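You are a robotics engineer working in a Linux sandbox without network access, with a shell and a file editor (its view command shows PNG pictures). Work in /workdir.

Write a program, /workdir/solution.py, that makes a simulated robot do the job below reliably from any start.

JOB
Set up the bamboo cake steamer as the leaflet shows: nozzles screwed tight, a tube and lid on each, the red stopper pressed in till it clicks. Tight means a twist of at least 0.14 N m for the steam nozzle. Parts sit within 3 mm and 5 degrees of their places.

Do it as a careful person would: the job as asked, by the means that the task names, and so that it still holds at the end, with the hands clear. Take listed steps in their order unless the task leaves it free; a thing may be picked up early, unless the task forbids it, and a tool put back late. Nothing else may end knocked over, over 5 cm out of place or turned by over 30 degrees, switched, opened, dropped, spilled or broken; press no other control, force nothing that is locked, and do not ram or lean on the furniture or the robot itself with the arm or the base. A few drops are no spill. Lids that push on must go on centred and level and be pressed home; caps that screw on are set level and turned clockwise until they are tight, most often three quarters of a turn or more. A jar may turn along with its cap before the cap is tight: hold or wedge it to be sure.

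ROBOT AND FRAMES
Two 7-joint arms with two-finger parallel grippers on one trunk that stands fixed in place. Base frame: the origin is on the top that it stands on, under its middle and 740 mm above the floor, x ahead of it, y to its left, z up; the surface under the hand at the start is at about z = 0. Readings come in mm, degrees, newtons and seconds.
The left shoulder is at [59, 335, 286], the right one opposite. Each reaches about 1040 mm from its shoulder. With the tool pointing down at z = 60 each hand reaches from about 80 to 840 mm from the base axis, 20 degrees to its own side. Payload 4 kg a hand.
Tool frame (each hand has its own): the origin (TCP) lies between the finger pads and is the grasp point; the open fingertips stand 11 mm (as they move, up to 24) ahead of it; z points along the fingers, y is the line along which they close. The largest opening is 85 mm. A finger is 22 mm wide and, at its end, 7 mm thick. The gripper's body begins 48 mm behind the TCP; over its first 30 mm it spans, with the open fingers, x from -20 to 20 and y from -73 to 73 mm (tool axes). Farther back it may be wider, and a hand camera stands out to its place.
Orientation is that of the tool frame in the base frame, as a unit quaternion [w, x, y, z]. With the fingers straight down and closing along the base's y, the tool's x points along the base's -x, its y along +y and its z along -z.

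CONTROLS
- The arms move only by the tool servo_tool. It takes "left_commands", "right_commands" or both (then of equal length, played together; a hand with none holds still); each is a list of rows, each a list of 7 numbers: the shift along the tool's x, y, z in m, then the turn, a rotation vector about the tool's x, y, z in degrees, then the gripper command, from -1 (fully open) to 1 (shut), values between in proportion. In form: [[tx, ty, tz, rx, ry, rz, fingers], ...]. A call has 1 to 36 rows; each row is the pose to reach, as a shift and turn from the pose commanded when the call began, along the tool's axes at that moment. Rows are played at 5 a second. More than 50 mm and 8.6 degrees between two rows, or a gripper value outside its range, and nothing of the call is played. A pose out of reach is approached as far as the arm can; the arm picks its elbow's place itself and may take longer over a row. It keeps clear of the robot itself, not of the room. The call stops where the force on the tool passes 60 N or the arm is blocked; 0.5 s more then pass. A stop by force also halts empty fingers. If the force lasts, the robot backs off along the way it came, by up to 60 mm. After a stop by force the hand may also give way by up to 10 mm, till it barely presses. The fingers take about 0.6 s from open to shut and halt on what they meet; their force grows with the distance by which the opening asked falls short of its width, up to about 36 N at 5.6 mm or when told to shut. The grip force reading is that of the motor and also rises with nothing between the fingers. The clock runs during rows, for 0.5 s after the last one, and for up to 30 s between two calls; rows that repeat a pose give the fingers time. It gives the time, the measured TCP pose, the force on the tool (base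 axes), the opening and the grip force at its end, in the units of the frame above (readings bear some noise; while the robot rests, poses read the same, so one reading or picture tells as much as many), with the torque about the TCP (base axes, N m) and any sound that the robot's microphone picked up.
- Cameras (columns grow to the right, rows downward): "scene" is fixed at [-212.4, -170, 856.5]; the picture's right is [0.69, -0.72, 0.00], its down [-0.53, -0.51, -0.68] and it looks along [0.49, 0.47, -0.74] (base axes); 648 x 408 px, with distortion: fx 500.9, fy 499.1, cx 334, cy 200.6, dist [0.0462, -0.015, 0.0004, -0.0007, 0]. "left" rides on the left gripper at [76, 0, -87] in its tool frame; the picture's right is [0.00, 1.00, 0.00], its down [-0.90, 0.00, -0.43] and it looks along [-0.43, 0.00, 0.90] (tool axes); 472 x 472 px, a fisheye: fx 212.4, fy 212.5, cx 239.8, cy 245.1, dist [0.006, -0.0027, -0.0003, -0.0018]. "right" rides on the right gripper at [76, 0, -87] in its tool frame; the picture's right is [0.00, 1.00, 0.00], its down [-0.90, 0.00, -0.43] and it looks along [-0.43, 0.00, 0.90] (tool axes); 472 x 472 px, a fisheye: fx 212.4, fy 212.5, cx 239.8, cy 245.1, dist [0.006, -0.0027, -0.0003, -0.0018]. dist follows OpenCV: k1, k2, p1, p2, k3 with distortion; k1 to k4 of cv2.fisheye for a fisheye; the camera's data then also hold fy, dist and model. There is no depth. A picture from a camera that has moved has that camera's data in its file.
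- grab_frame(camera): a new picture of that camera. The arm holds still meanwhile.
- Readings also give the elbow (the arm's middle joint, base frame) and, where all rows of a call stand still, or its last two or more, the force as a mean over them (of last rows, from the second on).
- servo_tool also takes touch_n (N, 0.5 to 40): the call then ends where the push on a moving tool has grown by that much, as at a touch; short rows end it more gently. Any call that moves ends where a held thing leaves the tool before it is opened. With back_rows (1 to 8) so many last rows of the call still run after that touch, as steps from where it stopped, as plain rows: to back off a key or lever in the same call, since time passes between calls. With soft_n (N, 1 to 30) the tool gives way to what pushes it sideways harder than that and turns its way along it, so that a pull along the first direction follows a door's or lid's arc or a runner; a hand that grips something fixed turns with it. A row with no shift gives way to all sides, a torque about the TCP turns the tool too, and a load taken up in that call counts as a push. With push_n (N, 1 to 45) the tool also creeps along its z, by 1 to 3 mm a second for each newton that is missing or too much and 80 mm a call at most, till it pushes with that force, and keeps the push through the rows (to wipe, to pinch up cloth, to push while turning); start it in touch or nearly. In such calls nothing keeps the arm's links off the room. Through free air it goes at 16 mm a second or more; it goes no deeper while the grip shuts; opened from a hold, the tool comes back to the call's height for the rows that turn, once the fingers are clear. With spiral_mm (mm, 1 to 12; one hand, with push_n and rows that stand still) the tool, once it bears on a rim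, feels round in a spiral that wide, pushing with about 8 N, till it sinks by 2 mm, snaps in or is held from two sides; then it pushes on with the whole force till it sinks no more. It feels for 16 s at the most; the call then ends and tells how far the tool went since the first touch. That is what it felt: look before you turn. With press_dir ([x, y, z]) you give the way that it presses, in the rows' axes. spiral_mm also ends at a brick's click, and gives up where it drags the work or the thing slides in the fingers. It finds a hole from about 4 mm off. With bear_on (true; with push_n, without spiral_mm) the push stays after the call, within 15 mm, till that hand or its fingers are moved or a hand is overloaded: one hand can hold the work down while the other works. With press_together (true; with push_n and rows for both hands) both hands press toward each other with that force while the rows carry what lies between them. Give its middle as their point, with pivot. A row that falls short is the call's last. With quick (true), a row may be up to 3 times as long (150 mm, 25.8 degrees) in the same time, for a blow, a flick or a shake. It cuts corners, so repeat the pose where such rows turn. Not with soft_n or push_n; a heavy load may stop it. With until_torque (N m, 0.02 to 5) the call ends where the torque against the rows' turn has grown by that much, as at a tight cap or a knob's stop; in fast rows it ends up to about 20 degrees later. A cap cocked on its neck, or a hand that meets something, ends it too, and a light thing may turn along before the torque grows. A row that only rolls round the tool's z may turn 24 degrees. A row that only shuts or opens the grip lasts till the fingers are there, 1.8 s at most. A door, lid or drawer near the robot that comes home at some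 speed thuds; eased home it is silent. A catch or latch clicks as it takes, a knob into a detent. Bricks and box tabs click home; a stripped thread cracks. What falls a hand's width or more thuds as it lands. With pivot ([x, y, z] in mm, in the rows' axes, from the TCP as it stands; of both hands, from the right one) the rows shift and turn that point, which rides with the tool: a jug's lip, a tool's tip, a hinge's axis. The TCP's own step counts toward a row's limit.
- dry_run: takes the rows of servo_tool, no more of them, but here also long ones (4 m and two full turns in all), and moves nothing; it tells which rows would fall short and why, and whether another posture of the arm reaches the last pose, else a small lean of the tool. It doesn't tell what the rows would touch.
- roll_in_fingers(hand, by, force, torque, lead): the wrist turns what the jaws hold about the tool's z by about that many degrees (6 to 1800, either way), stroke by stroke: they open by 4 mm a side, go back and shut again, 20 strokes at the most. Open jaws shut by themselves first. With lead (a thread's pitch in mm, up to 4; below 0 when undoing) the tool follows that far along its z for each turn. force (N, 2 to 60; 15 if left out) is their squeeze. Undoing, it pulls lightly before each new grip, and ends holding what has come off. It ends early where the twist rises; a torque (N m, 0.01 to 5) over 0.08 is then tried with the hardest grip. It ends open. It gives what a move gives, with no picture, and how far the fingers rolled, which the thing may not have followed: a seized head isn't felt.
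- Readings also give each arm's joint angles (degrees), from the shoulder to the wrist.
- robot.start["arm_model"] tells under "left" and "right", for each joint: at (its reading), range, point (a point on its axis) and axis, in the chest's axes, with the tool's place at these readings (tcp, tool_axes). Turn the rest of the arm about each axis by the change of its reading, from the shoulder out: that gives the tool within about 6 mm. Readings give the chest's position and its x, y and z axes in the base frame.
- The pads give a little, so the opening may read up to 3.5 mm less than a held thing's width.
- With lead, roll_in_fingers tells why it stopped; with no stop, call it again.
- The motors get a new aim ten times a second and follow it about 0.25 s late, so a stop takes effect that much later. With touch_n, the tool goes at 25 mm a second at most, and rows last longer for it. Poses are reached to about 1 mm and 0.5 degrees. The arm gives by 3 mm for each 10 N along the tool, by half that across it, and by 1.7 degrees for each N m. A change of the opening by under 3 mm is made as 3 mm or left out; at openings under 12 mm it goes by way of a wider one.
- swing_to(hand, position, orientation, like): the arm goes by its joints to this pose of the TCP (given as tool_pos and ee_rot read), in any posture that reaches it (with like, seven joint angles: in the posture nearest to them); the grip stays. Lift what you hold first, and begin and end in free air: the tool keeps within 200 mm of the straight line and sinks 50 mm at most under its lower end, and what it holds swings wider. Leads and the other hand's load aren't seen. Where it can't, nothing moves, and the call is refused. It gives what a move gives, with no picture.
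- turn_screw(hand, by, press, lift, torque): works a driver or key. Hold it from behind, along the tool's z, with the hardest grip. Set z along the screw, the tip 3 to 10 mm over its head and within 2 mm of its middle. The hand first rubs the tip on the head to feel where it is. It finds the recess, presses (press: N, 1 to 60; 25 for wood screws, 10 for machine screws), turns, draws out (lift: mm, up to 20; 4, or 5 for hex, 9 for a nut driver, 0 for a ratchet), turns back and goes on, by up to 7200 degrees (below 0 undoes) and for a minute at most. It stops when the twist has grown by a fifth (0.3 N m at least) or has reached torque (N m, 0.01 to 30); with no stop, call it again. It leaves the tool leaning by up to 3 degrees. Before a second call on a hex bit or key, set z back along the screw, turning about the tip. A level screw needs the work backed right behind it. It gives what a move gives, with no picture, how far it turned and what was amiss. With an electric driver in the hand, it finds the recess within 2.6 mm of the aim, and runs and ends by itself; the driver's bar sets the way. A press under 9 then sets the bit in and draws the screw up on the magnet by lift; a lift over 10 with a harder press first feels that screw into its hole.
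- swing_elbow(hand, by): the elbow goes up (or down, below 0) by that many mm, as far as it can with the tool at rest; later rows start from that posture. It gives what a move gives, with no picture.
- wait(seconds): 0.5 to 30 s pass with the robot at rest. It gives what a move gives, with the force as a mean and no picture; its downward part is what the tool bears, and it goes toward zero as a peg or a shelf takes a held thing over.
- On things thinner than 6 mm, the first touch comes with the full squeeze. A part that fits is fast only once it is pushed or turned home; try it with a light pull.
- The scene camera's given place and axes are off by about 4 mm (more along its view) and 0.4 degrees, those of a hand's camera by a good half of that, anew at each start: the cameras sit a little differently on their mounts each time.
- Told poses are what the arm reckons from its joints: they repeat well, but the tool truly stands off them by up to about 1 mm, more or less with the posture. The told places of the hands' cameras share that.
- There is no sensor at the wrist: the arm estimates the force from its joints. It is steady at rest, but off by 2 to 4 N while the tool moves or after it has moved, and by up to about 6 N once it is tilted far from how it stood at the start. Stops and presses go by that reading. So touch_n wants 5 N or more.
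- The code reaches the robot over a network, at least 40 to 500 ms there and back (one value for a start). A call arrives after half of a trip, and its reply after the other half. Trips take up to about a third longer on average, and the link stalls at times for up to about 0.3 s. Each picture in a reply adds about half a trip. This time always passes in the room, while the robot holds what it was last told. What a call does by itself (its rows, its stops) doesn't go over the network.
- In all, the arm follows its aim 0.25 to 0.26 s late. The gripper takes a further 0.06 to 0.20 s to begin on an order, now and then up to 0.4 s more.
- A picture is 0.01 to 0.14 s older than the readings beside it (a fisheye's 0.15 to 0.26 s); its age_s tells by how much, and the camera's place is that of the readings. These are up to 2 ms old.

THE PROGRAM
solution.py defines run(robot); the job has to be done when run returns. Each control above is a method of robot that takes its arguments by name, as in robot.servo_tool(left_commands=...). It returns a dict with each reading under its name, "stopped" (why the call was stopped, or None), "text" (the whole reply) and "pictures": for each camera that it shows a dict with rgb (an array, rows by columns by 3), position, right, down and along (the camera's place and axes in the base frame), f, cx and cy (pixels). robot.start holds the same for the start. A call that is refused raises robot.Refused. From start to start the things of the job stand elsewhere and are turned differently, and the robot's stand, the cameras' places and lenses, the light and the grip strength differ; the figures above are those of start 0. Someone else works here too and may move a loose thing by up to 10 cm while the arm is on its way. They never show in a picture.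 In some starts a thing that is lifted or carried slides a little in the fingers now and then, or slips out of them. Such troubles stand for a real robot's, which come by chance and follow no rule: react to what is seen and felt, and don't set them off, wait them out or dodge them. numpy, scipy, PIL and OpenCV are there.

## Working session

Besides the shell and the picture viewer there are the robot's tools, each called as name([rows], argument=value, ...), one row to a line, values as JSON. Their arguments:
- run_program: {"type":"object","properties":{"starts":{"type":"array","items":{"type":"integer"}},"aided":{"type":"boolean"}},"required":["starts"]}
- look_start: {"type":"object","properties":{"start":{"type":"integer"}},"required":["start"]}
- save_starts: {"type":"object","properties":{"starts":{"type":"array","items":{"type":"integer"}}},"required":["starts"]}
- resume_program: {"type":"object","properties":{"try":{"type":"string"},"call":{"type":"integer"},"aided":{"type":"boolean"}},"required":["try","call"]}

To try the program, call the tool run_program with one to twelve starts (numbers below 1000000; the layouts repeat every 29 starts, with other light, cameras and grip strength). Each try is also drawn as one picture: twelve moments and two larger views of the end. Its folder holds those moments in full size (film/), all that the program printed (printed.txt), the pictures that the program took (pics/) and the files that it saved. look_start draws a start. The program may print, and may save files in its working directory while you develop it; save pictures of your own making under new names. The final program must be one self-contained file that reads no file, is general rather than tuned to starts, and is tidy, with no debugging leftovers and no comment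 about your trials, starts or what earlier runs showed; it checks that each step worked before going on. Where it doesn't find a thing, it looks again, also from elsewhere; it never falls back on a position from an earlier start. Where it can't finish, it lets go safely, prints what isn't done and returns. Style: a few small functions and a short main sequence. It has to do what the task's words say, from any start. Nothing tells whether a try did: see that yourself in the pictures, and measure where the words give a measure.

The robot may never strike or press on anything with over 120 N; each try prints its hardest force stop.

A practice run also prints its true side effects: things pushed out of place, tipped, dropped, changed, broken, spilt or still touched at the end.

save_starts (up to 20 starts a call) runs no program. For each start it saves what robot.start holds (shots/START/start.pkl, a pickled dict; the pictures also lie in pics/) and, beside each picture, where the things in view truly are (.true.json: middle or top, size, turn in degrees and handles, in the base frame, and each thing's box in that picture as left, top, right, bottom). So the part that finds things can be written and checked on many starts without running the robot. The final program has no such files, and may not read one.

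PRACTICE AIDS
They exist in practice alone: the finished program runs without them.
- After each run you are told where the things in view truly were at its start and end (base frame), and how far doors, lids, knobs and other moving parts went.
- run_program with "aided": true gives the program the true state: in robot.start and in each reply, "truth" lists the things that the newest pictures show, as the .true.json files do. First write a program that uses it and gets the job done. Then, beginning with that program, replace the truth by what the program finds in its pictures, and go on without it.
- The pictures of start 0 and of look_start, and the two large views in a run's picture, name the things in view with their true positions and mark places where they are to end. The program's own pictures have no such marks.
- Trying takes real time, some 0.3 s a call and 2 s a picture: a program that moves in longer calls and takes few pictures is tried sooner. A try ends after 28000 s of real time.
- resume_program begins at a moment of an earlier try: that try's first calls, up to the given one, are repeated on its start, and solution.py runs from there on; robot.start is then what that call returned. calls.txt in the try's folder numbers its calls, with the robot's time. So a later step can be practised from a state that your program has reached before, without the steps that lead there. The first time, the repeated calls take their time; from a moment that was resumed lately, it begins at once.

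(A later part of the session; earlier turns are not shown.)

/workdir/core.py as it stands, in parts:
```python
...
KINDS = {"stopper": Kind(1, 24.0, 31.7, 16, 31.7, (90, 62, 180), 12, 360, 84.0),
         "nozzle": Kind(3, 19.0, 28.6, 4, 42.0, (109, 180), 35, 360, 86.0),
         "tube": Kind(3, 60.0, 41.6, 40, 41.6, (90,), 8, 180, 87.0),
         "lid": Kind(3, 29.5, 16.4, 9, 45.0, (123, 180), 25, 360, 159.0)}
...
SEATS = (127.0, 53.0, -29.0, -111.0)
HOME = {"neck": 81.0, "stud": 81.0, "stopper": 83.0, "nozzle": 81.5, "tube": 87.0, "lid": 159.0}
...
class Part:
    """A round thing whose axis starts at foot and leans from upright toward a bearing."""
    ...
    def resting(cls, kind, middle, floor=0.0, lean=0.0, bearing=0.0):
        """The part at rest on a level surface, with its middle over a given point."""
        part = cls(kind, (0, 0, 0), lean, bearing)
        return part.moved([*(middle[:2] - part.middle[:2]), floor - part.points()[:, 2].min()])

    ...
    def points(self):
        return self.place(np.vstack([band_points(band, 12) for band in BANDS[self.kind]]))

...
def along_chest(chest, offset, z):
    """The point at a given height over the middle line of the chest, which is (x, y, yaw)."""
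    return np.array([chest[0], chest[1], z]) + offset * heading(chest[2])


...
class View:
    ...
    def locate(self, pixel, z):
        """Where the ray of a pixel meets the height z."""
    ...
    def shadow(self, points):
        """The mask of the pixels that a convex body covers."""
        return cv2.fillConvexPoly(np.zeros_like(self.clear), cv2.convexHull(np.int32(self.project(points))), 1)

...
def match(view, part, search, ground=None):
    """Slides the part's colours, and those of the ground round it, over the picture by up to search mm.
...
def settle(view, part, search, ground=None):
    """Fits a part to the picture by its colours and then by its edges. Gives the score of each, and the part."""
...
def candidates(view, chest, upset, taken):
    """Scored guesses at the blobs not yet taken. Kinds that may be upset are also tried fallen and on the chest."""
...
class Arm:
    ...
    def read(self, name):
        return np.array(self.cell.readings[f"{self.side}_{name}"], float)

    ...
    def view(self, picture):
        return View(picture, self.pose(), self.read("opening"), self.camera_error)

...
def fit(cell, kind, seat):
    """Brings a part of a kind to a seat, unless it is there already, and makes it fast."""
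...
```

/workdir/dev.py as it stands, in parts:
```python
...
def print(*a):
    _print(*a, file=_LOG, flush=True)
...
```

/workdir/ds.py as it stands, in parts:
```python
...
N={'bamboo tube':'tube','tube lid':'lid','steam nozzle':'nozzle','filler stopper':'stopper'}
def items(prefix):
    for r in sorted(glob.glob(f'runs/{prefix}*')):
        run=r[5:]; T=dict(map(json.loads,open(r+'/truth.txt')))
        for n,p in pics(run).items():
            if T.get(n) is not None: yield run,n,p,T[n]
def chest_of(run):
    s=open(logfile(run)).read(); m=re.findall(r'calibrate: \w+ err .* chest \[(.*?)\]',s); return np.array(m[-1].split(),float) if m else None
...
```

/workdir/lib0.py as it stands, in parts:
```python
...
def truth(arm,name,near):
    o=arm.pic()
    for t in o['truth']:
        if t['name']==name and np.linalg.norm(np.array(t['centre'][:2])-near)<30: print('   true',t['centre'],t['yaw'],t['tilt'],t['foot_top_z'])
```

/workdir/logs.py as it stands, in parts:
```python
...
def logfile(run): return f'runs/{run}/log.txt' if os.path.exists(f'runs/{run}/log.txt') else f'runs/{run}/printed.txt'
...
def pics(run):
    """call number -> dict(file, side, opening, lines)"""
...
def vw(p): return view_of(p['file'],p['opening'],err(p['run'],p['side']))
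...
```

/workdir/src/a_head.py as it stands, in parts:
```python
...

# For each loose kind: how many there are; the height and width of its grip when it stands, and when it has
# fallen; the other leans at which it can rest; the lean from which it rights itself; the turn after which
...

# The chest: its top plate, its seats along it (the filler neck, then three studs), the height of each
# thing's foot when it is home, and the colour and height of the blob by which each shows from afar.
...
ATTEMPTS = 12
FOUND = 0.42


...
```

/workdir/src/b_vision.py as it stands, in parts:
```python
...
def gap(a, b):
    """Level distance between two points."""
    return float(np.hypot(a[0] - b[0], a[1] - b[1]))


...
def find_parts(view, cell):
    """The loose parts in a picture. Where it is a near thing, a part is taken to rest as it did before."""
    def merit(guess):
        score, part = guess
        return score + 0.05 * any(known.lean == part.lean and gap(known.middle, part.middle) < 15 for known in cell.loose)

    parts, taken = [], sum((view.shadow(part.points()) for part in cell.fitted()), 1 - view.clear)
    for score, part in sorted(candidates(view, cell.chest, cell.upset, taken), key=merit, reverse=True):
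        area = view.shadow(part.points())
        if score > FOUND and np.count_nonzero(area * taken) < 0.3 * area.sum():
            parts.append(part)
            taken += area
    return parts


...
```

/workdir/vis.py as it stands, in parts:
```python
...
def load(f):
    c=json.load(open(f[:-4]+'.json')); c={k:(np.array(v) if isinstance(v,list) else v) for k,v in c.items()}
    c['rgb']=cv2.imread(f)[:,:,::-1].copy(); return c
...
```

```bash
cd /workdir && cat dev.py drop.py && cat ev.py t18.py t_det.py ds.py; nproc; free -g
```

```text
# ======================= dev hooks
import time as _time, traceback as _tb
np.set_printoptions(precision=1, suppress=True, linewidth=200)
import json as _json
_TR = open('truth.txt', 'w')
_LOG = open('log.txt', 'w')
_print = print
def print(*a):
    _print(*a, file=_LOG, flush=True)
_BASE = {'stopped', 'text', 'clock', 'pictures', 'truth', 'chest position', 'chest axes'}
_S = dict(n=0, t0=_time.time(), truth=None)
_NAME = {'tube': 'bamboo tube', 'lid': 'tube lid', 'nozzle': 'steam nozzle', 'stopper': 'filler stopper'}
_call = Cell.call
def _dcall(self, control, **kw):
    _S['n'] += 1
    if _S['n'] > 1100 or self.readings['clock'] > 2600: raise SystemExit('budget')
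    r = _call(self, control, **kw)
    side = kw.get('hand') or kw.get('camera') or ('left' if 'left_commands' in kw else 'right')
    if control == 'grab_frame':
        _S['truth'] = r.get('truth'); print(f"  #{_S['n']} pic {side}", *[f"ODD {t['name']} {t['centre']} tilt {t['tilt']}" for t in _S['truth'] or [] if t['tilt'] > 8 and t['name'] in _NAME.values() and t['centre'][2] < 106]); _TR.write(_json.dumps([_S['n'], _S['truth']]) + '\n'); _TR.flush()
    elif control != 'wait':
        arm = self.arms[side == 'right']
        ex = {k: v for k, v in r.items() if k not in _BASE and not k.startswith(('left_', 'right_', 'stopped in')) and 'joints allow' not in k}
        opt = {k: (len(v) if k.endswith('commands') else v) for k, v in kw.items() if k not in ('hand', 'position', 'orientation', 'like')}
        print(f"  #{_S['n']} {r['clock']} {side[0]} {control[:7]} {' '.join(f'{k[:5]}={v}' for k, v in opt.items())} {arm.pose()} F{arm.read('contact_force')} Tz{arm.read('wrist_torque')[2]:.2f} o{arm.read('opening')} J{arm.read('joint angles').round().astype(int)} {'TOUCH' if 'changed by as much' in (r['stopped'] or '') else (r['stopped'] or '')[:110]} {ex or ''}")
    return r
Cell.call = _dcall
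def _true(kind, at):
    for t in _S['truth'] or []:
        if t['name'] == _NAME.get(kind) and gap(t['centre'], at) < 30: return f"true {t['centre']} tilt {t['tilt']} z {t['foot_top_z']}"
    return ''
_fit_edges, _match, _sight = fit_edges, match, sight
def fit_edges(*a):
    r = _fit_edges(*a); _S['fe'] = r; return r
def match(*a):
    r = _match(*a); _S['m'] = r[0]; return r
def sight(view, part, *a):
    r = _sight(view, part, *a)
    print(f"    sight {part.kind} at {part.middle} score {_S['m']:.2f} q {_S['fe'][1]:.2f} ->", r and (r.middle - part.middle), r and (r.lean, round(r.bearing)), _true(part.kind, part.middle))
    return r
def _wrapf(name, show):
    f = globals()[name]
    def g(*a):
        t = _time.process_time(); r = f(*a); print(f"    {name}: {show(r, *a)} cpu {_time.process_time() - t:.1f}"); return r
    globals()[name] = g
_wrapf('slide', lambda r, arm, view: f"slid {r:.1f} values {_S['fe'][0]} q {_S['fe'][1]:.2f} held {arm.held.foot} {arm.held.lean:.0f} model {arm.held.carried(view.pose).middle} {_true(arm.held.kind, view.pose)}")
_wrapf('calibrate', lambda r, arm: f"{arm.side} err {arm.camera_error.round(2).tolist()} chest {arm.cell.chest}")
_wrapf('choose', lambda r, *a: f"{r[0].kind} {r[0].middle} lean {r[0].lean} b {r[0].bearing:.0f} {r[1].side} held lean {r[2].lean} pose {r[3]}")
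_wrapf('find_parts', lambda r, *a: [(p.kind, *p.middle[:2].round().astype(int).tolist(), *([p.lean, p.bearing] if p.lean else [])) for p in r])
_wrapf('resting_place', lambda r, *a: f'{r[0].middle} lean {r[0].lean} {r[0].bearing} pose {r[1]}')
_wrapf('insert', lambda r, *a: r)
_fit = fit
def fit(cell, kind, seat):
    print(f"== {kind} seat {seat} clock {cell.readings['clock']} real {_time.time() - _S['t0']:.0f}"); return _fit(cell, kind, seat)
_run = run
def run(robot):
    _S.update(n=0, t0=_time.time())
    try: _run(robot)
    except (Exception, SystemExit): print(_tb.format_exc()); _print(_tb.format_exc()[-600:])
    print('calls', _S['n'], 'real', round(_time.time() - _S['t0']))

# ======================= forced drops and aim errors
_D = dict(rng=None, armed=False, plan=None, n={}, bad=set(), off=0)
_pick = pick
def pick(cell, kind, seat):
    if _D['rng'] is None:
        _D['rng'] = rng = np.random.default_rng(int(cell.robot.start['pictures']['left']['rgb'].sum()))
        _D['plan'] = {('stopper', 1), ('nozzle', int(rng.integers(1, 4))), ('nozzle', int(rng.integers(1, 5))), ('tube', int(rng.integers(1, 4))), ('lid', int(rng.integers(1, 4))), ('lid', int(rng.integers(1, 5)))}
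    arm = _pick(cell, kind, seat)
    if abs(arm.held.lean) < 14:
        _D['n'][kind] = _D['n'].get(kind, 0) + 1
        _D['armed'] = (kind, _D['n'][kind]) in _D['plan']
    return arm
_call2 = Cell.call
def _dropcall(self, control, **kw):
    key = self.working.side + '_commands'
    if _D['armed'] and control == 'servo_tool' and key in kw and len(kw[key]) >= 6 and self.working.held:
        _D['armed'] = False
        rows = kw[key]; k = int(_D['rng'].integers(2, max(3, min(len(rows) - 3, 8))))
        rows = [r[:6] + [r[6] if i < k else -1] for i, r in enumerate(rows[:k + 5])]
        print('DROP', self.working.held.kind)
        _call2(self, control, **{key: rows})
        r = dict(_call2(self, control, **{key: [[0, 0, 0, 0, 0, 0, 1]]})); r['stopped'] = 'dropped'
        return r
    if control == 'servo_tool' and kw.get('touch_n') == 7 and _D['rng'].random() < _OFFSET:
        a = _D['rng'].uniform(0, 6.28); d = [0.0028 * np.cos(a), 0.0028 * np.sin(a), 0, 0, 0, 0, 0]; print('OFFSET', self.working.held.kind)
        _call2(self, control, **{key: [[*d[:6], 1]]})
    return _call2(self, control, **kw)
Cell.call = _dropcall
_OFFSET = 0.35
_persist = persist
def persist(cell, step, *a):
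    if step is fit and a[1] in _D['bad']:
        cell.done.add(a); return True
    ok = _persist(cell, step, *a)
    if step is fit and not ok:
        print('FAILED', *a); _print('FAILED', *a); _D['bad'].add(a[1]); cell.done.add(a)
        if cell.working.held: _persist(cell, stand_back)
        return True
    return ok
import sys,re,json,glob,numpy as np
N={'bamboo tube':'tube','tube lid':'lid','steam nozzle':'nozzle','filler stopper':'stopper'}
def nums(s): return [round(float(x)) for x in re.findall(r'-?\d+\.?\d*',s)]
only=sys.argv[2] if len(sys.argv)>2 else None; lim=int(sys.argv[3]) if len(sys.argv)>3 else 420
for r in sorted(glob.glob(f'runs/{sys.argv[1]}*')):
    T={n:t for n,t in map(json.loads,open(r+'/truth.txt'))}; print(r[5:]); step=None; ev=[]; odd=False; want=None
    def flush():
        if odd and (not only or step.split()[0] in only): s=' '.join(ev); print('  ',step,s[:lim]+('...'+s[-30:] if len(s)>lim else ''))
    for l in open(r+'/log.txt'):
        if l.startswith('== '):
            s=' '.join(l.split()[1:4:2])
            if s!=step: flush(); step,ev,odd,seen=s,[],False,None
            continue
        if step is None: continue
        kind=step.split()[0]; e=None
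        if l.startswith('DROP'): e='DROP'; odd=True
        elif l.startswith('OFFSET'): e='OFF'; odd=True
        elif l.startswith('FAILED'): e='FAILED'; odd=True
        elif m:=re.match(r'\s+#(\d+) pic',l):
            o=[(*map(round,t['centre']),t['tilt']) for t in T.get(int(m[1])) or [] if N.get(t['name'])==kind and t['centre'][2]<110 and (t['tilt']>15)]
            if o and o!=seen: e='T'+str(o).replace(' ','')[1:-1]; seen=o; odd=True; e=f'#{m[1]}'+e
        elif m:=re.search(r'choose: \w+ (\[.*?\]) lean (\S+) b (\S+) (\w)\w+ held lean (\S+) pose (\[.*?\])',l):
            p=nums(m[1]); e=f"c{p[0]},{p[1]}{'^'*(p[2]>70)}"+(f"/L{m[2][:-2]}{m[4]}h{m[5]}" if float(m[2]) else m[4])
        elif 'sight' in l and '-> None' in l: e='x'
        elif m:=re.search(r'resting_place: (\[.*?\]) lean (\S+)',l): e=f"put{nums(m[1])[0]},{nums(m[1])[1]}L{m[2][:-2]}"
        elif m:=re.search(r'(\S+) touch=6 .* o(\S+) J',l): e=f'o{m[2]}' if ev and ev[-1].startswith('put') else None
        elif 'spira' in l: e='SPIRAL'; odd=True
        elif 'insert: True' in l: e='IN'
        elif m:=re.match(r'fit .* - (.*)',l):
            e={'it needs':'|','the arm does':'|NOGO','not in the':'|LOST','not as it':'|UNSEEN','met something on':'|BUMP','fingers met':'|MET'}
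            e=next((v for k,v in e.items() if k in m[1]),'|'+m[1]); odd|=e!='|'
        if e and not (ev[-2:-1]==[e] and e[0]=='c' ) and ev[-1:]!=[e]: ev.append(e)
    flush()
from ds import *
import types,sys
# how well are fallen parts found, picture by picture
for run,lo,hi in (('014_start62',450,560),('014_start50',375,440),('014_start68',405,440),('014_start62',40,130)):
    T=dict(map(json.loads,open(f'runs/{run}/truth.txt'))); ch=chest_of(run); out=[]
    for n,p in pics(run).items():
        if not lo<=n<=hi: continue
        odd=[t for t in T[n] if t['name'] in N and t['tilt']>15 and t['centre'][2]<110 and t['centre'][0]<700 and (lo<100)==(t['name']=='filler stopper')]
        if not odd: continue
        t=odd[0]; v=vw(p); L=open(logfile(run)).read().split(f'#{n} pic')[0]
        fitted=[Part(kk,along_chest(ch,SEATS[s],HOME[kk])) for s,kk in enumerate(('neck','stud','stud','stud'))]
        for blk in L.split('== ')[1:]:
            if 'insert: True' in blk: kk,_,s=blk.split()[:3]; fitted.append(Part(kk,along_chest(ch,SEATS[int(s)],HOME[kk])))
        cell=types.SimpleNamespace(chest=ch,loose=[],upset={N[t['name']]},fitted=lambda:fitted)
        P=find_parts(v,cell); hit=[q for q in P if gap(q.middle,t['centre'])<25]
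        fp=[q for q in P if not any(gap(q.middle,u['centre'])<25 for u in T[n] if u['name'] in N)]
        tp,s,q=best_fit(v,N[t['name']],t)
        out.append(f"#{n}:{hit[0].lean if hit else '-'}({s:.1f},{q:.1f},{'v' if v.shows(tp) else 'h'},{gap(v.eye,t['centre'])/(v.eye[2]-t['centre'][2]):.1f})"+' FP'*len(fp))
    print(run,t['name'],t['centre'],*out)
from core import *; from data import *; import time,sys
class R:
    Refused=KeyError
    def __init__(s,st): s.start=st
import core; core.FOUND=float(sys.argv[1]); miss=fp=0; errs=[]
for s in range(29):
    st=start(s); T=true(s); seen=set(); ch=[t for t in T if t[0]=='chest'][0]; line=''; cell=Cell(R(st))
    for arm in cell.arms:
        t0=time.time(); v=arm.view(st['pictures'][arm.side]); c=find_chest(v,['neck']+['stud']*3); t1=time.time()
        line+=f' |{arm.side[0]} '+(f'{gap(c,ch[1]):.0f},{wrap(c[2]-ch[2]):.0f}' if c is not None else 'none')
        cell.chest=np.r_[ch[1][:2],ch[2]]; P=find_parts(v,cell); line+=f' t={t1-t0:.1f},{time.time()-t1:.1f}'
        for p in P:
            m=[(gap(p.middle,t[1]),i) for i,t in enumerate(T) if t[0]==p.kind]; d,i=min(m)
            if d<20 and p.lean==0: seen.add(i); errs.append(d)
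            else: fp+=1; line+=f' FP({p.kind},{p.middle.round()},{p.lean},d={d:.0f})'
    ms=[(t[0],*t[1][:2].astype(int).tolist()) for i,t in enumerate(T) if t[0] in KINDS and i not in seen]; miss+=len(ms)
    print(s,line) if 'FP' in line else 0
print(miss,fp,np.percentile(errs,[50,90,100]))
from logs import *
N={'bamboo tube':'tube','tube lid':'lid','steam nozzle':'nozzle','filler stopper':'stopper'}
def items(prefix):
    for r in sorted(glob.glob(f'runs/{prefix}*')):
        run=r[5:]; T=dict(map(json.loads,open(r+'/truth.txt')))
        for n,p in pics(run).items():
            if T.get(n) is not None: yield run,n,p,T[n]
def chest_of(run):
    s=open(logfile(run)).read(); m=re.findall(r'calibrate: \w+ err .* chest \[(.*?)\]',s); return np.array(m[-1].split(),float) if m else None
def best_fit(v,kind,t):
    """model at the true place & tilt with the best bearing"""
    c=np.array(t['centre']); best=None
    for b in range(0,360 if 5<t['tilt']<175 else 1,10):
        p=Part(kind,(0,0,0),t['tilt'],b); p=p.moved(c-p.middle); s,_=match(v,p,3,'steel' if c[2]>70 else 'table')
        if best is None or s>best[0]: best=(s,p)
    p=best[1]; model=lambda x:p.moved([*x[:2],0],bearing=x[2]); x,q=fit_edges(v,model,(10,10,20)); return model(x),best[0],q
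2
               total        used        free      shared  buff/cache   available
Mem:               3           0           3           0           0           3
Swap:              0           0           0
```

```bash
cd /workdir && cat logs.py t14.py && ls runs | tail -30 && cat > t19.py <<'EOF'
from ds import *
import types,sys,pickle,time
# all candidates per picture where something has fallen (cached), for threshold studies
out=[]
for prefix in ('013','014'):
  for r in sorted(glob.glob(f'runs/{prefix}*')):
    run=r[5:]
    try: T=dict(map(json.loads,open(r+'/truth.txt')))
    except Exception: continue
    ch=chest_of(run); txt=open(logfile(run)).read(); cnt={}
    for n,p in pics(run).items():
        if not T.get(n): continue
        odd=[t for t in T[n] if t['name'] in N and t['tilt']>15 and t['centre'][2]<110 and t['centre'][0]<700]
        v=None
        for t in odd:
            v=v or vw(p)
            if gap(v.eye,t['centre'])>1.6*(v.eye[2]-t['centre'][2]) or v.eye[2]-t['centre'][2]<100: continue
            key=(t['name'],*np.round(np.array(t['centre'])/20)); cnt[key]=cnt.get(key,0)+1
            if cnt[key]>8: continue
            L=txt.split(f'#{n} pic')[0]; fit=[(kk,s) for s,kk in enumerate(('neck','stud','stud','stud'))]
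            for blk in L.split('== ')[1:]:
                if 'insert: True' in blk: kk,_,s=blk.split()[:3]; fit.append((kk,int(s)))
            out.append((run,n,t,ch,fit,T[n]))
print(len(out)); pickle.dump(out,open('fallen.pkl','wb'))
from collections import Counter
print(Counter((o[0],o[2]['name'],round(o[2]['tilt']),tuple(np.round(o[2]['centre']).astype(int).tolist())) for o in out))
EOF
time python3 t19.py
```

```text
from dbg import *
import re,glob,json
np.set_printoptions(precision=1,suppress=True,linewidth=200)
import os
def logfile(run): return f'runs/{run}/log.txt' if os.path.exists(f'runs/{run}/log.txt') else f'runs/{run}/printed.txt'
def err(run,side):
    m=re.findall(rf'calibrate: {side} err (\[.*?\])',open(logfile(run)).read()); return eval(m[-1]) if m else [0]*6
def pics(run):
    """call number -> dict(file, side, opening, lines)"""
    files=[f for f in sorted(glob.glob(f'runs/{run}/pics/*.png'),key=lambda f:int(f.split('/')[-1].split('_')[0])) if '/000_' not in f]
    out={};op={'l':85,'r':85};cur=None
    for line in open(logfile(run)):
        m=re.match(r'\s+#(\d+) pic (\w+)',line)
        if m:
            if len(out)>=len(files): break
            cur=out[int(m[1])]=dict(file=files[len(out)],side=m[2],opening=op[m[2][0]],lines=[],run=run); continue
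        m=re.match(r'\s+#\d+ [\d.]+ ([lr]) .* o([\d.]+) J',line)
        if m: op[m[1]]=float(m[2]); cur=None
        elif cur is not None: cur['lines'].append(line.strip())
    return out
def vw(p): return view_of(p['file'],p['opening'],err(p['run'],p['side']))
def tile(v,p,size,parts=None,n=400): return cv2.resize(crop(v,p,size,S=12,parts=[p] if parts is None else parts),(n,n),interpolation=cv2.INTER_AREA)
from ds import *
import sys
ims=[]
for run,n in [a.split(':') for a in sys.argv[2:]]:
    run=glob.glob(f'runs/{sys.argv[1][:3]}_start{run}')[0][5:]; n=int(n); T=dict(map(json.loads,open(f'runs/{run}/truth.txt'))); v=vw(pics(run)[n])
    t=min((t for t in T[n] if t['name'] in N and t['tilt']>15),key=lambda t:np.linalg.norm(t['centre']-v.eye))
    part,s,q=best_fit(v,N[t['name']],t); size=int((part.length+22)*v.scale(part.middle)); S=12
    a=crop(v,part,size,S=S,parts=[part]); c=np.round(v.project(part.middle))
    for f in edges(v,part,2.5)[2]: cv2.circle(a,tuple(np.int32((f-c+size/2)*S)),3,(255,255,0),-1)
    a=cv2.resize(a,(320,320),interpolation=cv2.INTER_AREA); cv2.putText(a,f"{run[-2:]}#{n} t{t['tilt']} s{s:.2f} q{q:.2f}",(2,14),0,.5,(0,255,255),1); ims.append(a)
cv2.imwrite('o.png',grid(ims,5))
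003_start0
004_start24
005_start24
006_start24
007_start24
008_start24
009_start24
010_start24
011_start24
012_start24
012_start3
013_start29
013_start30
013_start31
013_start34
013_start35
013_start37
013_start38
013_start41
013_start45
013_start50
013_start54
013_start56
014_start35
014_start50
014_start54
014_start56
014_start62
014_start68
155
Counter({('014_start50', 'filler stopper', 90, (177, 150, 16)): 8, ('014_start50', 'filler stopper', 90, (124, -299, 16)): 8, ('014_start50', 'tube lid', 123, (349, -62, 96)): 8, ('014_start54', 'filler stopper', 90, (394, 451, 16)): 8, ('014_start62', 'filler stopper', 180, (237, -9, 15)): 8, ('014_start62', 'bamboo tube', 90, (311, 435, 21)): 8, ('014_start62', 'bamboo tube', 90, (150, 348, 21)): 8, ('014_start62', 'tube lid', 123, (216, 116, 15)): 8, ('014_start68', 'filler stopper', 90, (182, -422, 16)): 8, ('014_start68', 'bamboo tube', 90, (403, 261, 21)): 8, ('014_start68', 'tube lid', 123, (92, -155, 15)): 8, ('014_start35', 'steam nozzle', 112, (443, -127, 17)): 5, ('014_start54', 'filler stopper', 62, (364, 484, 15)): 5, ('014_start56', 'filler stopper', 180, (223, -267, 15)): 5, ('014_start68', 'filler stopper', 180, (268, 34, 15)): 4, ('014_start35', 'filler stopper', 62, (319, 130, 15)): 3, ('014_start35', 'filler stopper', 90, (391, -180, 16)): 3, ('014_start35', 'filler stopper', 90, (379, -179, 16)): 3, ('014_start50', 'filler stopper', 90, (237, -60, 16)): 3, ('014_start50', 'bamboo tube', 90, (201, 163, 21)): 3, ('014_start56', 'filler stopper', 62, (138, 155, 15)): 3, ('014_start56', 'filler stopper', 90, (396, -224, 16)): 3, ('014_start35', 'filler stopper', 62, (382, -184, 15)): 2, ('014_start35', 'filler stopper', 90, (334, -157, 16)): 2, ('014_start35', 'filler stopper', 90, (372, -173, 16)): 2, ('014_start35',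 'filler stopper', 90, (325, -157, 16)): 2, ('014_start35', 'steam nozzle', 109, (179, 142, 17)): 2, ('014_start50', 'filler stopper', 90, (357, -285, 16)): 2, ('014_start54', 'steam nozzle', 109, (343, 378, 17)): 2, ('014_start56', 'filler stopper', 62, (393, -232, 15)): 2, ('014_start56', 'filler stopper', 62, (385, -233, 15)): 2, ('014_start56', 'filler stopper', 90, (386, -242, 16)): 2, ('014_start56', 'filler stopper', 90, (385, -232, 16)): 2, ('014_start56', 'filler stopper', 90, (387, -233, 16)): 2, ('014_start56', 'filler stopper', 90, (394, -224, 16)): 2, ('014_start35', 'filler stopper', 90, (378, -181, 16)): 1})
real	0m25.110s
user	0m20.681s
sys	0m3.717s
```

```bash
cd /workdir && cat > t20.py <<'EOF'
from ds import *
import core,pickle,sys,time
D=pickle.load(open('fallen.pkl','rb')); part_i=int(sys.argv[1]); res=[]; PC={}
def guesses(view, kind, seed, floor, lean):
    ground = "steel" if floor else "table"
    middle = view.locate(seed, Part.resting(kind, np.zeros(3), floor, lean).middle[2])
    ways = sorted((match(view, Part.resting(kind, middle, floor, lean, bearing), 28, ground)
                   for bearing in range(0, KINDS[kind].period if 0 < lean < 180 else 1, 24)), key=lambda way: -way[0])
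    return [settle(view, part, 6, ground) for score, part in ways[:3] if score > 0.2]
core.guesses=guesses
for run,n,t,ch,fit,T in D[part_i::2]:
    P=PC.setdefault(run,None) or PC.__setitem__(run,pics(run)) or PC[run]
    v=vw(P[n]); fitted=[Part(kk,along_chest(ch,SEATS[s],HOME[kk])) for kk,s in fit]
    taken=sum((v.shadow(p.points()) for p in fitted),1-v.clear); t0=time.time()
    C=[(s,q,p.kind,p.foot,p.lean,p.bearing,np.count_nonzero(v.shadow(p.points())*taken)/max(v.shadow(p.points()).sum(),1)) for s,q,p in candidates(v,ch,{N[t['name']]},taken)]
    res.append((run,n,t,T,C,time.time()-t0,v.eye))
pickle.dump(res,open(f'fc{part_i}.pkl','wb'))
EOF
(OMP_NUM_THREADS=1 python3 t20.py 0 & OMP_NUM_THREADS=1 python3 t20.py 1; wait); cat > t21.py <<'EOF'
from ds import *
import pickle
R=sorted(pickle.load(open('fc0.pkl','rb'))+pickle.load(open('fc1.pkl','rb')),key=lambda r:(r[2]['name'],r[2]['tilt'],r[0],r[1]))
print('cpu',np.percentile([r[5] for r in R],[50,90,100]))
for run,n,t,T,C,dt,eye in R:
    k=N[t['name']]; near={}; fp=(0,)
    for s,q,kind,foot,lean,b,tk in C:
        if tk>0.3: continue
        p=Part(kind,foot,lean,b)
        if gap(p.middle,t['centre'])<20:
            if kind==k and s*q>np.prod(near.get(lean,(0,0))): near[lean]=(s,q)
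        elif not any(gap(p.middle,u['centre'])<35 for u in T if u['name'] in N) and s*q>fp[0]: fp=(s*q,kind,lean,round(s,2),round(q,2),*p.middle.round().astype(int).tolist())
    good=[l for l in near if abs(l-t['tilt'])<8]; best=max(near,key=lambda l:np.prod(near[l]),default=None)
    ok=good and best==good[0] and np.prod(near[best])>0.5
    if not ok or fp[0]>0.25: print(run[-2:],n,k,round(t['tilt']),f"d{np.linalg.norm(eye-t['centre']):.0f}",' '.join(f'{l}:{s:.2f},{q:.2f}' for l,(s,q) in near.items()),'FP '+str(fp[1:]) if fp[0]>0.2 else '')
EOF
python3 t21.py
```

```text
cpu [0.7 1.9 4.5]
50 314 tube 90 d397 90.0:0.63,0.77 
50 320 tube 90 d179 90.0:0.51,0.74 
62 401 tube 90 d568  
62 404 tube 90 d442 90.0:0.55,0.74 
62 411 tube 90 d409 90.0:0.52,0.87 
62 414 tube 90 d427 90.0:0.61,0.77 
62 417 tube 90 d582  
62 420 tube 90 d582  
62 457 tube 90 d353 90.0:0.59,0.80 
62 461 tube 90 d559 90.0:0.52,0.79 
62 467 tube 90 d690  
62 475 tube 90 d483 90.0:0.61,0.70 
62 481 tube 90 d636  
68 338 tube 90 d456 90.0:0.66,0.72 
68 342 tube 90 d174 90.0:0.63,0.39 
68 345 tube 90 d176 90.0:0.64,0.39 
68 348 tube 90 d176 90.0:0.61,0.38 
68 355 tube 90 d177 90.0:0.63,0.47 
68 358 tube 90 d175 90.0:0.64,0.38 
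68 361 tube 90 d176 90.0:0.60,0.39 
35 52 stopper 62 d392 0.0:0.73,0.63 90.0:0.66,0.58 62.0:0.86,0.77 180.0:0.23,0.72 FP ('nozzle', 0.0, np.float64(0.43), np.float64(0.6), 202, -82, 14)
35 55 stopper 62 d209 0.0:0.73,0.78 90.0:0.65,0.53 62.0:0.74,0.74 180.0:0.44,0.43 
35 58 stopper 62 d208 0.0:0.65,0.75 90.0:0.61,0.51 62.0:0.65,0.76 180.0:0.39,0.47 
35 76 stopper 62 d345 0.0:0.97,0.91 90.0:0.86,0.62 62.0:0.99,0.80 180.0:0.68,0.42 
54 26 stopper 62 d339  
54 29 stopper 62 d394 0.0:0.47,0.72 90.0:0.43,0.46 62.0:0.48,0.53 180.0:0.26,0.46 FP ('nozzle', 0.0, np.float64(0.44), np.float64(0.62), 643, 382, 14)
54 32 stopper 62 d468 0.0:0.42,0.92 90.0:0.17,0.27 180.0:0.21,0.73 FP ('nozzle', 0.0, np.float64(0.47), np.float64(0.62), 631, 352, 14)
54 35 stopper 62 d392 0.0:0.74,0.91 90.0:0.75,0.60 62.0:0.75,0.67 180.0:0.63,0.52 FP ('nozzle', 0.0, np.float64(0.43), np.float64(0.67), 631, 419, 14)
56 71 stopper 62 d354  FP ('lid', 0.0, np.float64(0.45), np.float64(0.46), 403, 195, 17)
56 96 stopper 62 d339 0.0:0.98,0.90 90.0:0.90,0.64 62.0:0.98,0.83 180.0:0.70,0.42 
56 117 stopper 62 d340 0.0:0.98,0.91 90.0:0.92,0.61 62.0:0.98,0.81 180.0:0.69,0.44 
35 100 stopper 90 d196 0.0:0.95,0.70 90.0:0.91,0.72 62.0:0.96,0.67 180.0:0.81,0.45 
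35 163 stopper 90 d345 0.0:0.78,0.61 90.0:0.91,0.74 62.0:0.82,0.65 180.0:0.35,0.47 FP ('nozzle', 0.0, np.float64(0.43), np.float64(0.59), 199, -73, 14)
35 201 stopper 90 d346 0.0:0.82,0.61 90.0:0.86,0.76 62.0:0.83,0.75 180.0:0.41,0.47 FP ('nozzle', 0.0, np.float64(0.45), np.float64(0.65), 200, -73, 14)
50 66 stopper 90 d353 0.0:0.77,0.46 90.0:0.95,0.84 62.0:0.75,0.66 180.0:0.42,0.42 FP ('nozzle', 0.0, np.float64(0.41), np.float64(0.66), 345, 261, 14)
50 73 stopper 90 d336  FP ('nozzle', 0.0, np.float64(0.44), np.float64(0.54), 410, 328, 14)
50 80 stopper 90 d342  FP ('nozzle', 0.0, np.float64(0.42), np.float64(0.53), 409, 327, 14)
50 87 stopper 90 d341  FP ('nozzle', 0.0, np.float64(0.42), np.float64(0.53), 409, 327, 14)
50 94 stopper 90 d341  FP ('nozzle', 0.0, np.float64(0.43), np.float64(0.54), 409, 327, 14)
50 101 stopper 90 d362 0.0:0.60,0.60 90.0:0.56,0.71 180.0:0.23,0.42 FP ('nozzle', 0.0, np.float64(0.44), np.float64(0.53), 407, 328, 14)
50 109 stopper 90 d363 0.0:0.60,0.60 180.0:0.25,0.44 FP ('nozzle', 0.0, np.float64(0.41), np.float64(0.51), 406, 328, 14)
50 118 stopper 90 d363 0.0:0.60,0.67 90.0:0.61,0.44 180.0:0.26,0.43 FP ('nozzle', 0.0, np.float64(0.46), np.float64(0.54), 407, 327, 14)
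50 179 stopper 90 d464 0.0:0.59,0.84 90.0:0.63,0.77 62.0:0.61,0.77 180.0:0.46,0.72 FP ('nozzle', 0.0, np.float64(0.44), np.float64(0.62), 153, -216, 14)
50 208 stopper 90 d440  
50 243 stopper 90 d521  FP ('nozzle', 0.0, np.float64(0.43), np.float64(0.49), 380, 370, 14)
50 279 stopper 90 d418 0.0:0.55,0.81 90.0:0.60,0.74 62.0:0.57,0.79 180.0:0.46,0.73 
50 286 stopper 90 d439 0.0:0.62,0.82 90.0:0.62,0.70 62.0:0.65,0.59 180.0:0.54,0.72 
50 294 stopper 90 d450  
56 51 stopper 180 d534 0.0:0.51,0.80 90.0:0.59,0.92 62.0:0.61,0.90 180.0:0.43,0.90 FP ('nozzle', 0.0, np.float64(0.45), np.float64(0.56), 190, 391, 14)
56 54 stopper 180 d633 0.0:0.33,0.76 90.0:0.32,0.91 62.0:0.31,0.97 180.0:0.24,0.88 FP ('nozzle', 0.0, np.float64(0.45), np.float64(0.59), 196, 365, 13)
62 48 stopper 180 d430  
62 51 stopper 180 d470 0.0:0.25,0.87 90.0:0.38,0.63 62.0:0.42,0.66 180.0:0.32,0.86 
62 54 stopper 180 d431 0.0:0.27,0.74 90.0:0.26,0.68 62.0:0.30,0.75 180.0:0.47,0.69 
62 63 stopper 180 d508  
62 66 stopper 180 d371 0.0:0.52,0.94 90.0:0.44,0.54 62.0:0.39,0.63 180.0:0.69,0.57 
62 69 stopper 180 d525  
62 82 stopper 180 d501  
68 46 stopper 180 d368  FP ('nozzle', 0.0, np.float64(0.45), np.float64(0.6), 244, 272, 14)
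68 49 stopper 180 d427 0.0:0.28,0.77 90.0:0.26,0.70 62.0:0.30,0.81 180.0:0.49,0.76 FP ('nozzle', 0.0, np.float64(0.52), np.float64(0.7), 411, -383, 14)
35 297 nozzle 109 d361 0.0:0.73,0.73 109.0:0.91,0.88 180.0:0.70,0.70 FP ('nozzle', 109.0, np.float64(0.49), np.float64(0.79), 281, -142, 17)
54 253 nozzle 109 d347 0.0:0.88,0.62 109.0:0.91,0.87 180.0:0.83,0.64 FP ('nozzle', 180.0, np.float64(0.46), np.float64(0.74), 626, 416, 14)
35 272 nozzle 112 d353 0.0:0.32,0.55 109.0:0.34,0.57 180.0:0.29,0.57 FP ('nozzle', 109.0, np.float64(0.47), np.float64(0.72), 198, -103, 17)
35 275 nozzle 112 d418 0.0:0.25,0.49 109.0:0.29,0.50 180.0:0.23,0.42 FP ('nozzle', 109.0, np.float64(0.53), np.float64(0.77), 241, 303, 17)
35 278 nozzle 112 d542  FP ('nozzle', 109.0, np.float64(0.53), np.float64(0.67), 226, 259, 17)
35 281 nozzle 112 d380 0.0:0.53,0.77 109.0:0.67,0.65 180.0:0.50,0.75 FP ('nozzle', 180.0, np.float64(0.39), np.float64(0.73), 209, -70, 13)
50 379 lid 123 d255 0.0:0.60,0.28 123.0:0.83,0.41 180.0:0.99,0.16 
50 387 lid 123 d194 123.0:0.99,0.04 
50 396 lid 123 d299 0.0:0.31,0.28 180.0:0.23,0.32 FP ('lid', 123.0, np.float64(0.91), np.float64(0.3), 402, -44, 97)
50 400 lid 123 d258  
50 403 lid 123 d265  
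50 406 lid 123 d266  
50 410 lid 123 d321  FP ('lid', 123.0, np.float64(0.89), np.float64(0.27), 315, -108, 97)
50 413 lid 123 d252  
62 660 lid 123 d406  
62 666 lid 123 d171 123.0:0.60,0.56 180.0:0.25,0.30 
62 669 lid 123 d189 123.0:0.36,0.29 
62 673 lid 123 d272  FP ('lid', 123.0, np.float64(0.49), np.float64(0.42), 377, 235, 16)
62 679 lid 123 d337  
62 691 lid 123 d435  FP ('lid', 0.0, np.float64(0.82), np.float64(0.28), 362, -86, 98)
68 409 lid 123 d461 123.0:0.56,0.83 
68 412 lid 123 d510 123.0:0.59,0.79 180.0:0.22,0.66 FP ('lid', 123.0, np.float64(0.44), np.float64(0.47), 524, 211, 16)
68 422 lid 123 d293  
68 440 lid 123 d465 123.0:0.34,0.95 FP ('lid', 123.0, np.float64(1.0), np.float64(0.28), 425, 54, 97)
68 455 lid 123 d452  FP ('lid', 123.0, np.float64(0.94), np.float64(0.22), 438, -35, 97)
68 460 lid 123 d415  
68 463 lid 123 d443  FP ('lid', 123.0, np.float64(0.92), np.float64(0.29), 384, 49, 97)
68 467 lid 123 d491 123.0:0.48,0.90 180.0:0.22,0.64 FP ('lid', 0.0, np.float64(0.98), np.float64(0.21), 392, 44, 98)
```

```bash
cd /workdir && python3 t14.py 014 68:342 68:355 50:320 62:666 62:669 50:379 50:387 35:55 35:100 62:66
```

```text
(no output)
```

View /workdir/o.png

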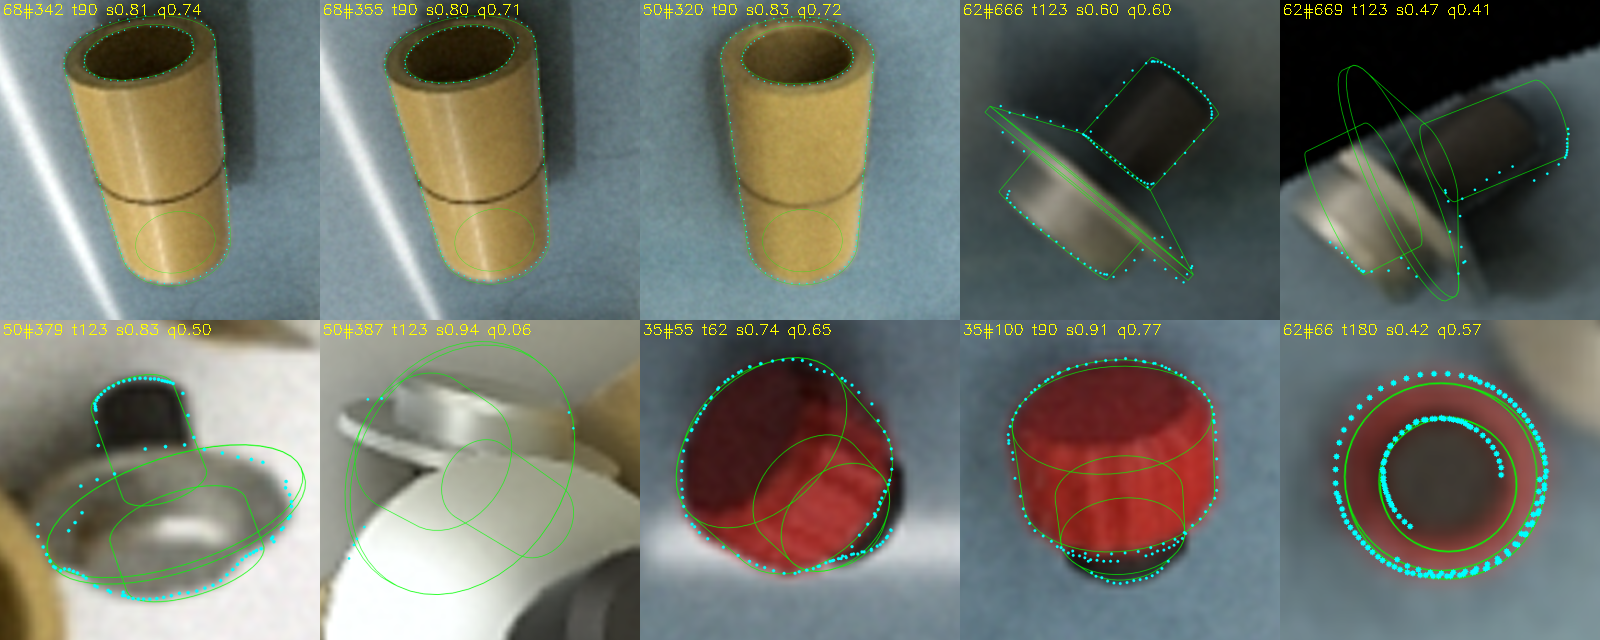

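```bash
cd /workdir && python3 - <<'EOF'
import re
p='src/a_head.py'; s=open(p).read()
old=s[s.index('# For each loose kind'):s.index('# The chest: its top plate')]
new='''# For each loose kind: how many there are; the least score at which it counts as seen; the height and width
# of its grip when it stands, and when it has fallen; the other leans at which it can rest; the lean from
# which it rights itself; the turn after which it is alike end for end; and the height of its foot when it
# is just set on its seat.
Kind = namedtuple("Kind", "count seen grip width waist girth rests rights period set_on")
KINDS = {"stopper": Kind(1, 0.2, 24.0, 31.7, 16, 31.7, (90, 62, 180), 12, 360, 84.0),
         "nozzle": Kind(3, 0.42, 19.0, 28.6, 4, 42.0, (109, 180), 35, 360, 86.0),
         "tube": Kind(3, 0.38, 60.0, 41.6, 40, 41.6, (90,), 8, 180, 87.0),
         "lid": Kind(3, 0.33, 29.5, 16.4, 9, 45.0, (123, 180), 25, 360, 159.0)}

'''
s=s.replace(old,new).replace('FOUND = 0.42\n','')
open(p,'w').write(s)
p='src/b_vision.py'; s=open(p).read()
s=s.replace('''    ways = sorted((match(view, Part.resting(kind, middle, floor, lean, bearing), 28, ground)
                   for bearing in range(0, KINDS[kind].period if 0 < lean < 180 else 1, 24)), key=lambda way: -way[0])
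    fits = [settle(view, part, 6, ground) for score, part in ways[:3] if score > 0.35]
''','''    bearings = np.linspace(0, KINDS[kind].period, 15 if 0 < lean < 180 else 1, endpoint=False)
    ways = sorted((match(view, Part.resting(kind, middle, floor, lean, bearing), 28, ground) for bearing in bearings),
                  key=lambda way: -way[0])
    fits = [settle(view, part, 6, ground) for score, part in ways[:3] if score > KINDS[kind].seen]
''').replace("if score > FOUND and","if score > KINDS[part.kind].seen and")
open(p,'w').write(s)
EOF
./build.sh && sed -i 's/import core; core.FOUND=float(sys.argv\[1\]); //' t_det.py && (OMP_NUM_THREADS=1 python3 t_det.py &  OMP_NUM_THREADS=1 python3 t18.py; wait)
cat > t22.py <<'EOF'
from ds import *
import pickle,sys,types
D=[d for d in pickle.load(open('fallen.pkl','rb')) if len(sys.argv)<2 or N[d[2]['name']] in sys.argv[1]]; PC={}; out={}
for run,n,t,ch,fit,T in D:
    P=PC.setdefault(run,None) or PC.__setitem__(run,pics(run)) or PC[run]
    v=vw(P[n]); fitted=[Part(kk,along_chest(ch,SEATS[s],HOME[kk])) for kk,s in fit]
    cell=types.SimpleNamespace(chest=ch,loose=[],upset={N[t['name']]},fitted=lambda:fitted)
    F=find_parts(v,cell); hit=[q for q in F if gap(q.middle,t['centre'])<25]
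    fp=[q for q in F if not any(gap(q.middle,u['centre'])<25 and N.get(u['name'])==q.kind for u in T)]
    out.setdefault((N[t['name']],round(t['tilt'])),[]).append((f"{hit[0].lean:.0f}" if hit else '-')+''.join(f'(FP {run[-2:]}#{n} {q.kind} {q.lean})' for q in fp))
for k,v in sorted(out.items()): print(k,*v)
EOF
python3 t22.py
```

```text
014_start62 bamboo tube [150.0, 348.0, 21.0] #450:90.0(0.7,0.7,v,0.9) #457:90.0(0.6,0.8,v,0.6) #461:90.0(0.6,0.8,v,1.1) #464:90.0(0.6,0.8,v,0.8) #467:-(0.7,0.0,h,1.6) #472:90.0(0.7,0.8,v,1.0) #475:90.0(0.6,0.8,v,0.9) #478:90.0(0.8,0.8,v,1.1) #481:-(0.7,0.0,h,1.4) #486:90.0(0.9,0.7,v,1.0) #491:-(0.0,0.0,h,2.6) #494:-(0.8,0.8,v,1.9) #497:-(0.2,0.7,h,0.9) #500:-(0.8,0.8,v,1.7) #505:-(0.0,0.0,h,2.9) #509:90.0(0.5,0.8,v,0.9) #512:90.0(0.6,0.8,v,0.6) #515:-(0.7,0.7,h,1.4) #520:90.0(0.7,0.8,v,1.0) #523:90.0(0.6,0.7,v,0.9) #526:90.0(0.8,0.8,v,1.0) #529:-(0.7,0.0,h,1.4) #534:90.0(0.9,0.7,v,1.0) #539:-(0.0,0.0,h,2.6) #542:-(0.8,0.8,v,1.9) #545:-(0.2,0.7,h,0.9) #548:-(0.7,0.8,v,1.7) #553:-(0.0,0.0,h,2.9) #557:-(0.6,0.8,v,0.9) #560:90.0(0.6,0.8,v,0.6)
014_start50 tube lid [349.0, -62.0, 96.0] #379:123.0(0.8,0.5,v,0.2) #383:-(0.1,0.2,v,2.4) #387:-(0.9,0.1,v,0.5) #392:-(0.2,0.3,v,2.7) #396:-(0.3,0.2,v,1.4) #400:-(0.0,0.3,h,1.1) #403:-(0.0,0.3,h,1.2) #406:-(0.0,0.2,h,1.2) #410:-(0.4,0.2,v,0.8) #413:-(0.5,0.3,h,1.1) #421:-(0.8,0.3,v,0.4) #424:-(0.4,0.5,v,0.6) #428:-(0.5,0.6,v,0.4) #432:-(0.3,0.3,v,2.1) #436:123.0(0.7,0.7,v,0.1)
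014_start68 tube lid [92.0, -155.0, 15.0] #409:123.0(0.6,0.8,v,1.0) #412:123.0(0.6,0.8,v,0.9) #416:-(0.2,0.4,v,2.5) #422:-(0.0,0.0,h,1.4) #426:-(0.0,0.1,v,2.9) #430:-(0.2,0.4,v,1.9) #435:-(0.1,0.3,v,2.6) #440:-(0.3,0.9,v,1.4)
014_start62 filler stopper [237.0, -9.0, 15.0] #45:0.0(0.5,0.7,v,0.1) #48:-(0.2,0.8,v,0.5) #51:62.0(0.3,0.8,v,0.7) #54:62.0(0.5,0.7,v,0.5) #60:-(0.0,0.0,h,1.7) #63:-(0.1,0.7,v,0.9) #66:0.0(0.4,0.6,v,0.1) #69:-(0.0,0.0,h,1.0) #74:-(0.5,0.0,h,2.0) #79:-(0.0,0.0,h,1.6) #82:-(0.2,0.6,v,0.9) #85:0.0(0.4,0.6,v,0.1) #88:-(-0.0,0.2,v,1.0) #93:-(-0.0,0.0,h,1.9) #97:-(0.2,0.8,v,0.5) #100:62.0(0.3,0.8,v,0.7) #103:62.0(0.5,0.7,v,0.5) #108:-(0.0,0.0,h,1.7) #111:-(0.2,0.8,v,0.9) #114:0.0(0.4,0.6,v,0.1) #117:-(-0.0,0.0,h,1.0) #122:-(0.5,0.0,h,1.9) #127:-(0.0,0.0,h,1.6) #130:-(0.2,0.6,v,0.9)
23 0 [ 3.47538842  6.73731621 12.18245392]
('lid', 123) 123 - - - - - - - 123 - 123 - - - 123 - 123 123 - - - - - 123
('nozzle', 109) 109 109 109 109
('nozzle', 112) - - - 109 109
('stopper', 62) 62 0 62 0 62 - 0 0 0 62 - 62 62 0 62 0 62
('stopper', 90) 90 0 90 90 90 90 90 90 90 90 90 90 90 90 90 90 - - - - 90 0 0 90 90 90 0 - - 90 62 0 - 90 90 90 90 90 90 90 90 90 90 90 90 90 90 90 90 90 90 90 90 90 90 90 90 90 90 90 90
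('stopper', 180) 180 62 62 180 180 0 - 62 62 - 0 - - - 180 62 180
('tube', 90) 90 90 90 90 - 90 90 90 - - 90 90 90 90 - 90 90 90 - 90 90 90 90 90 90 90 90
```

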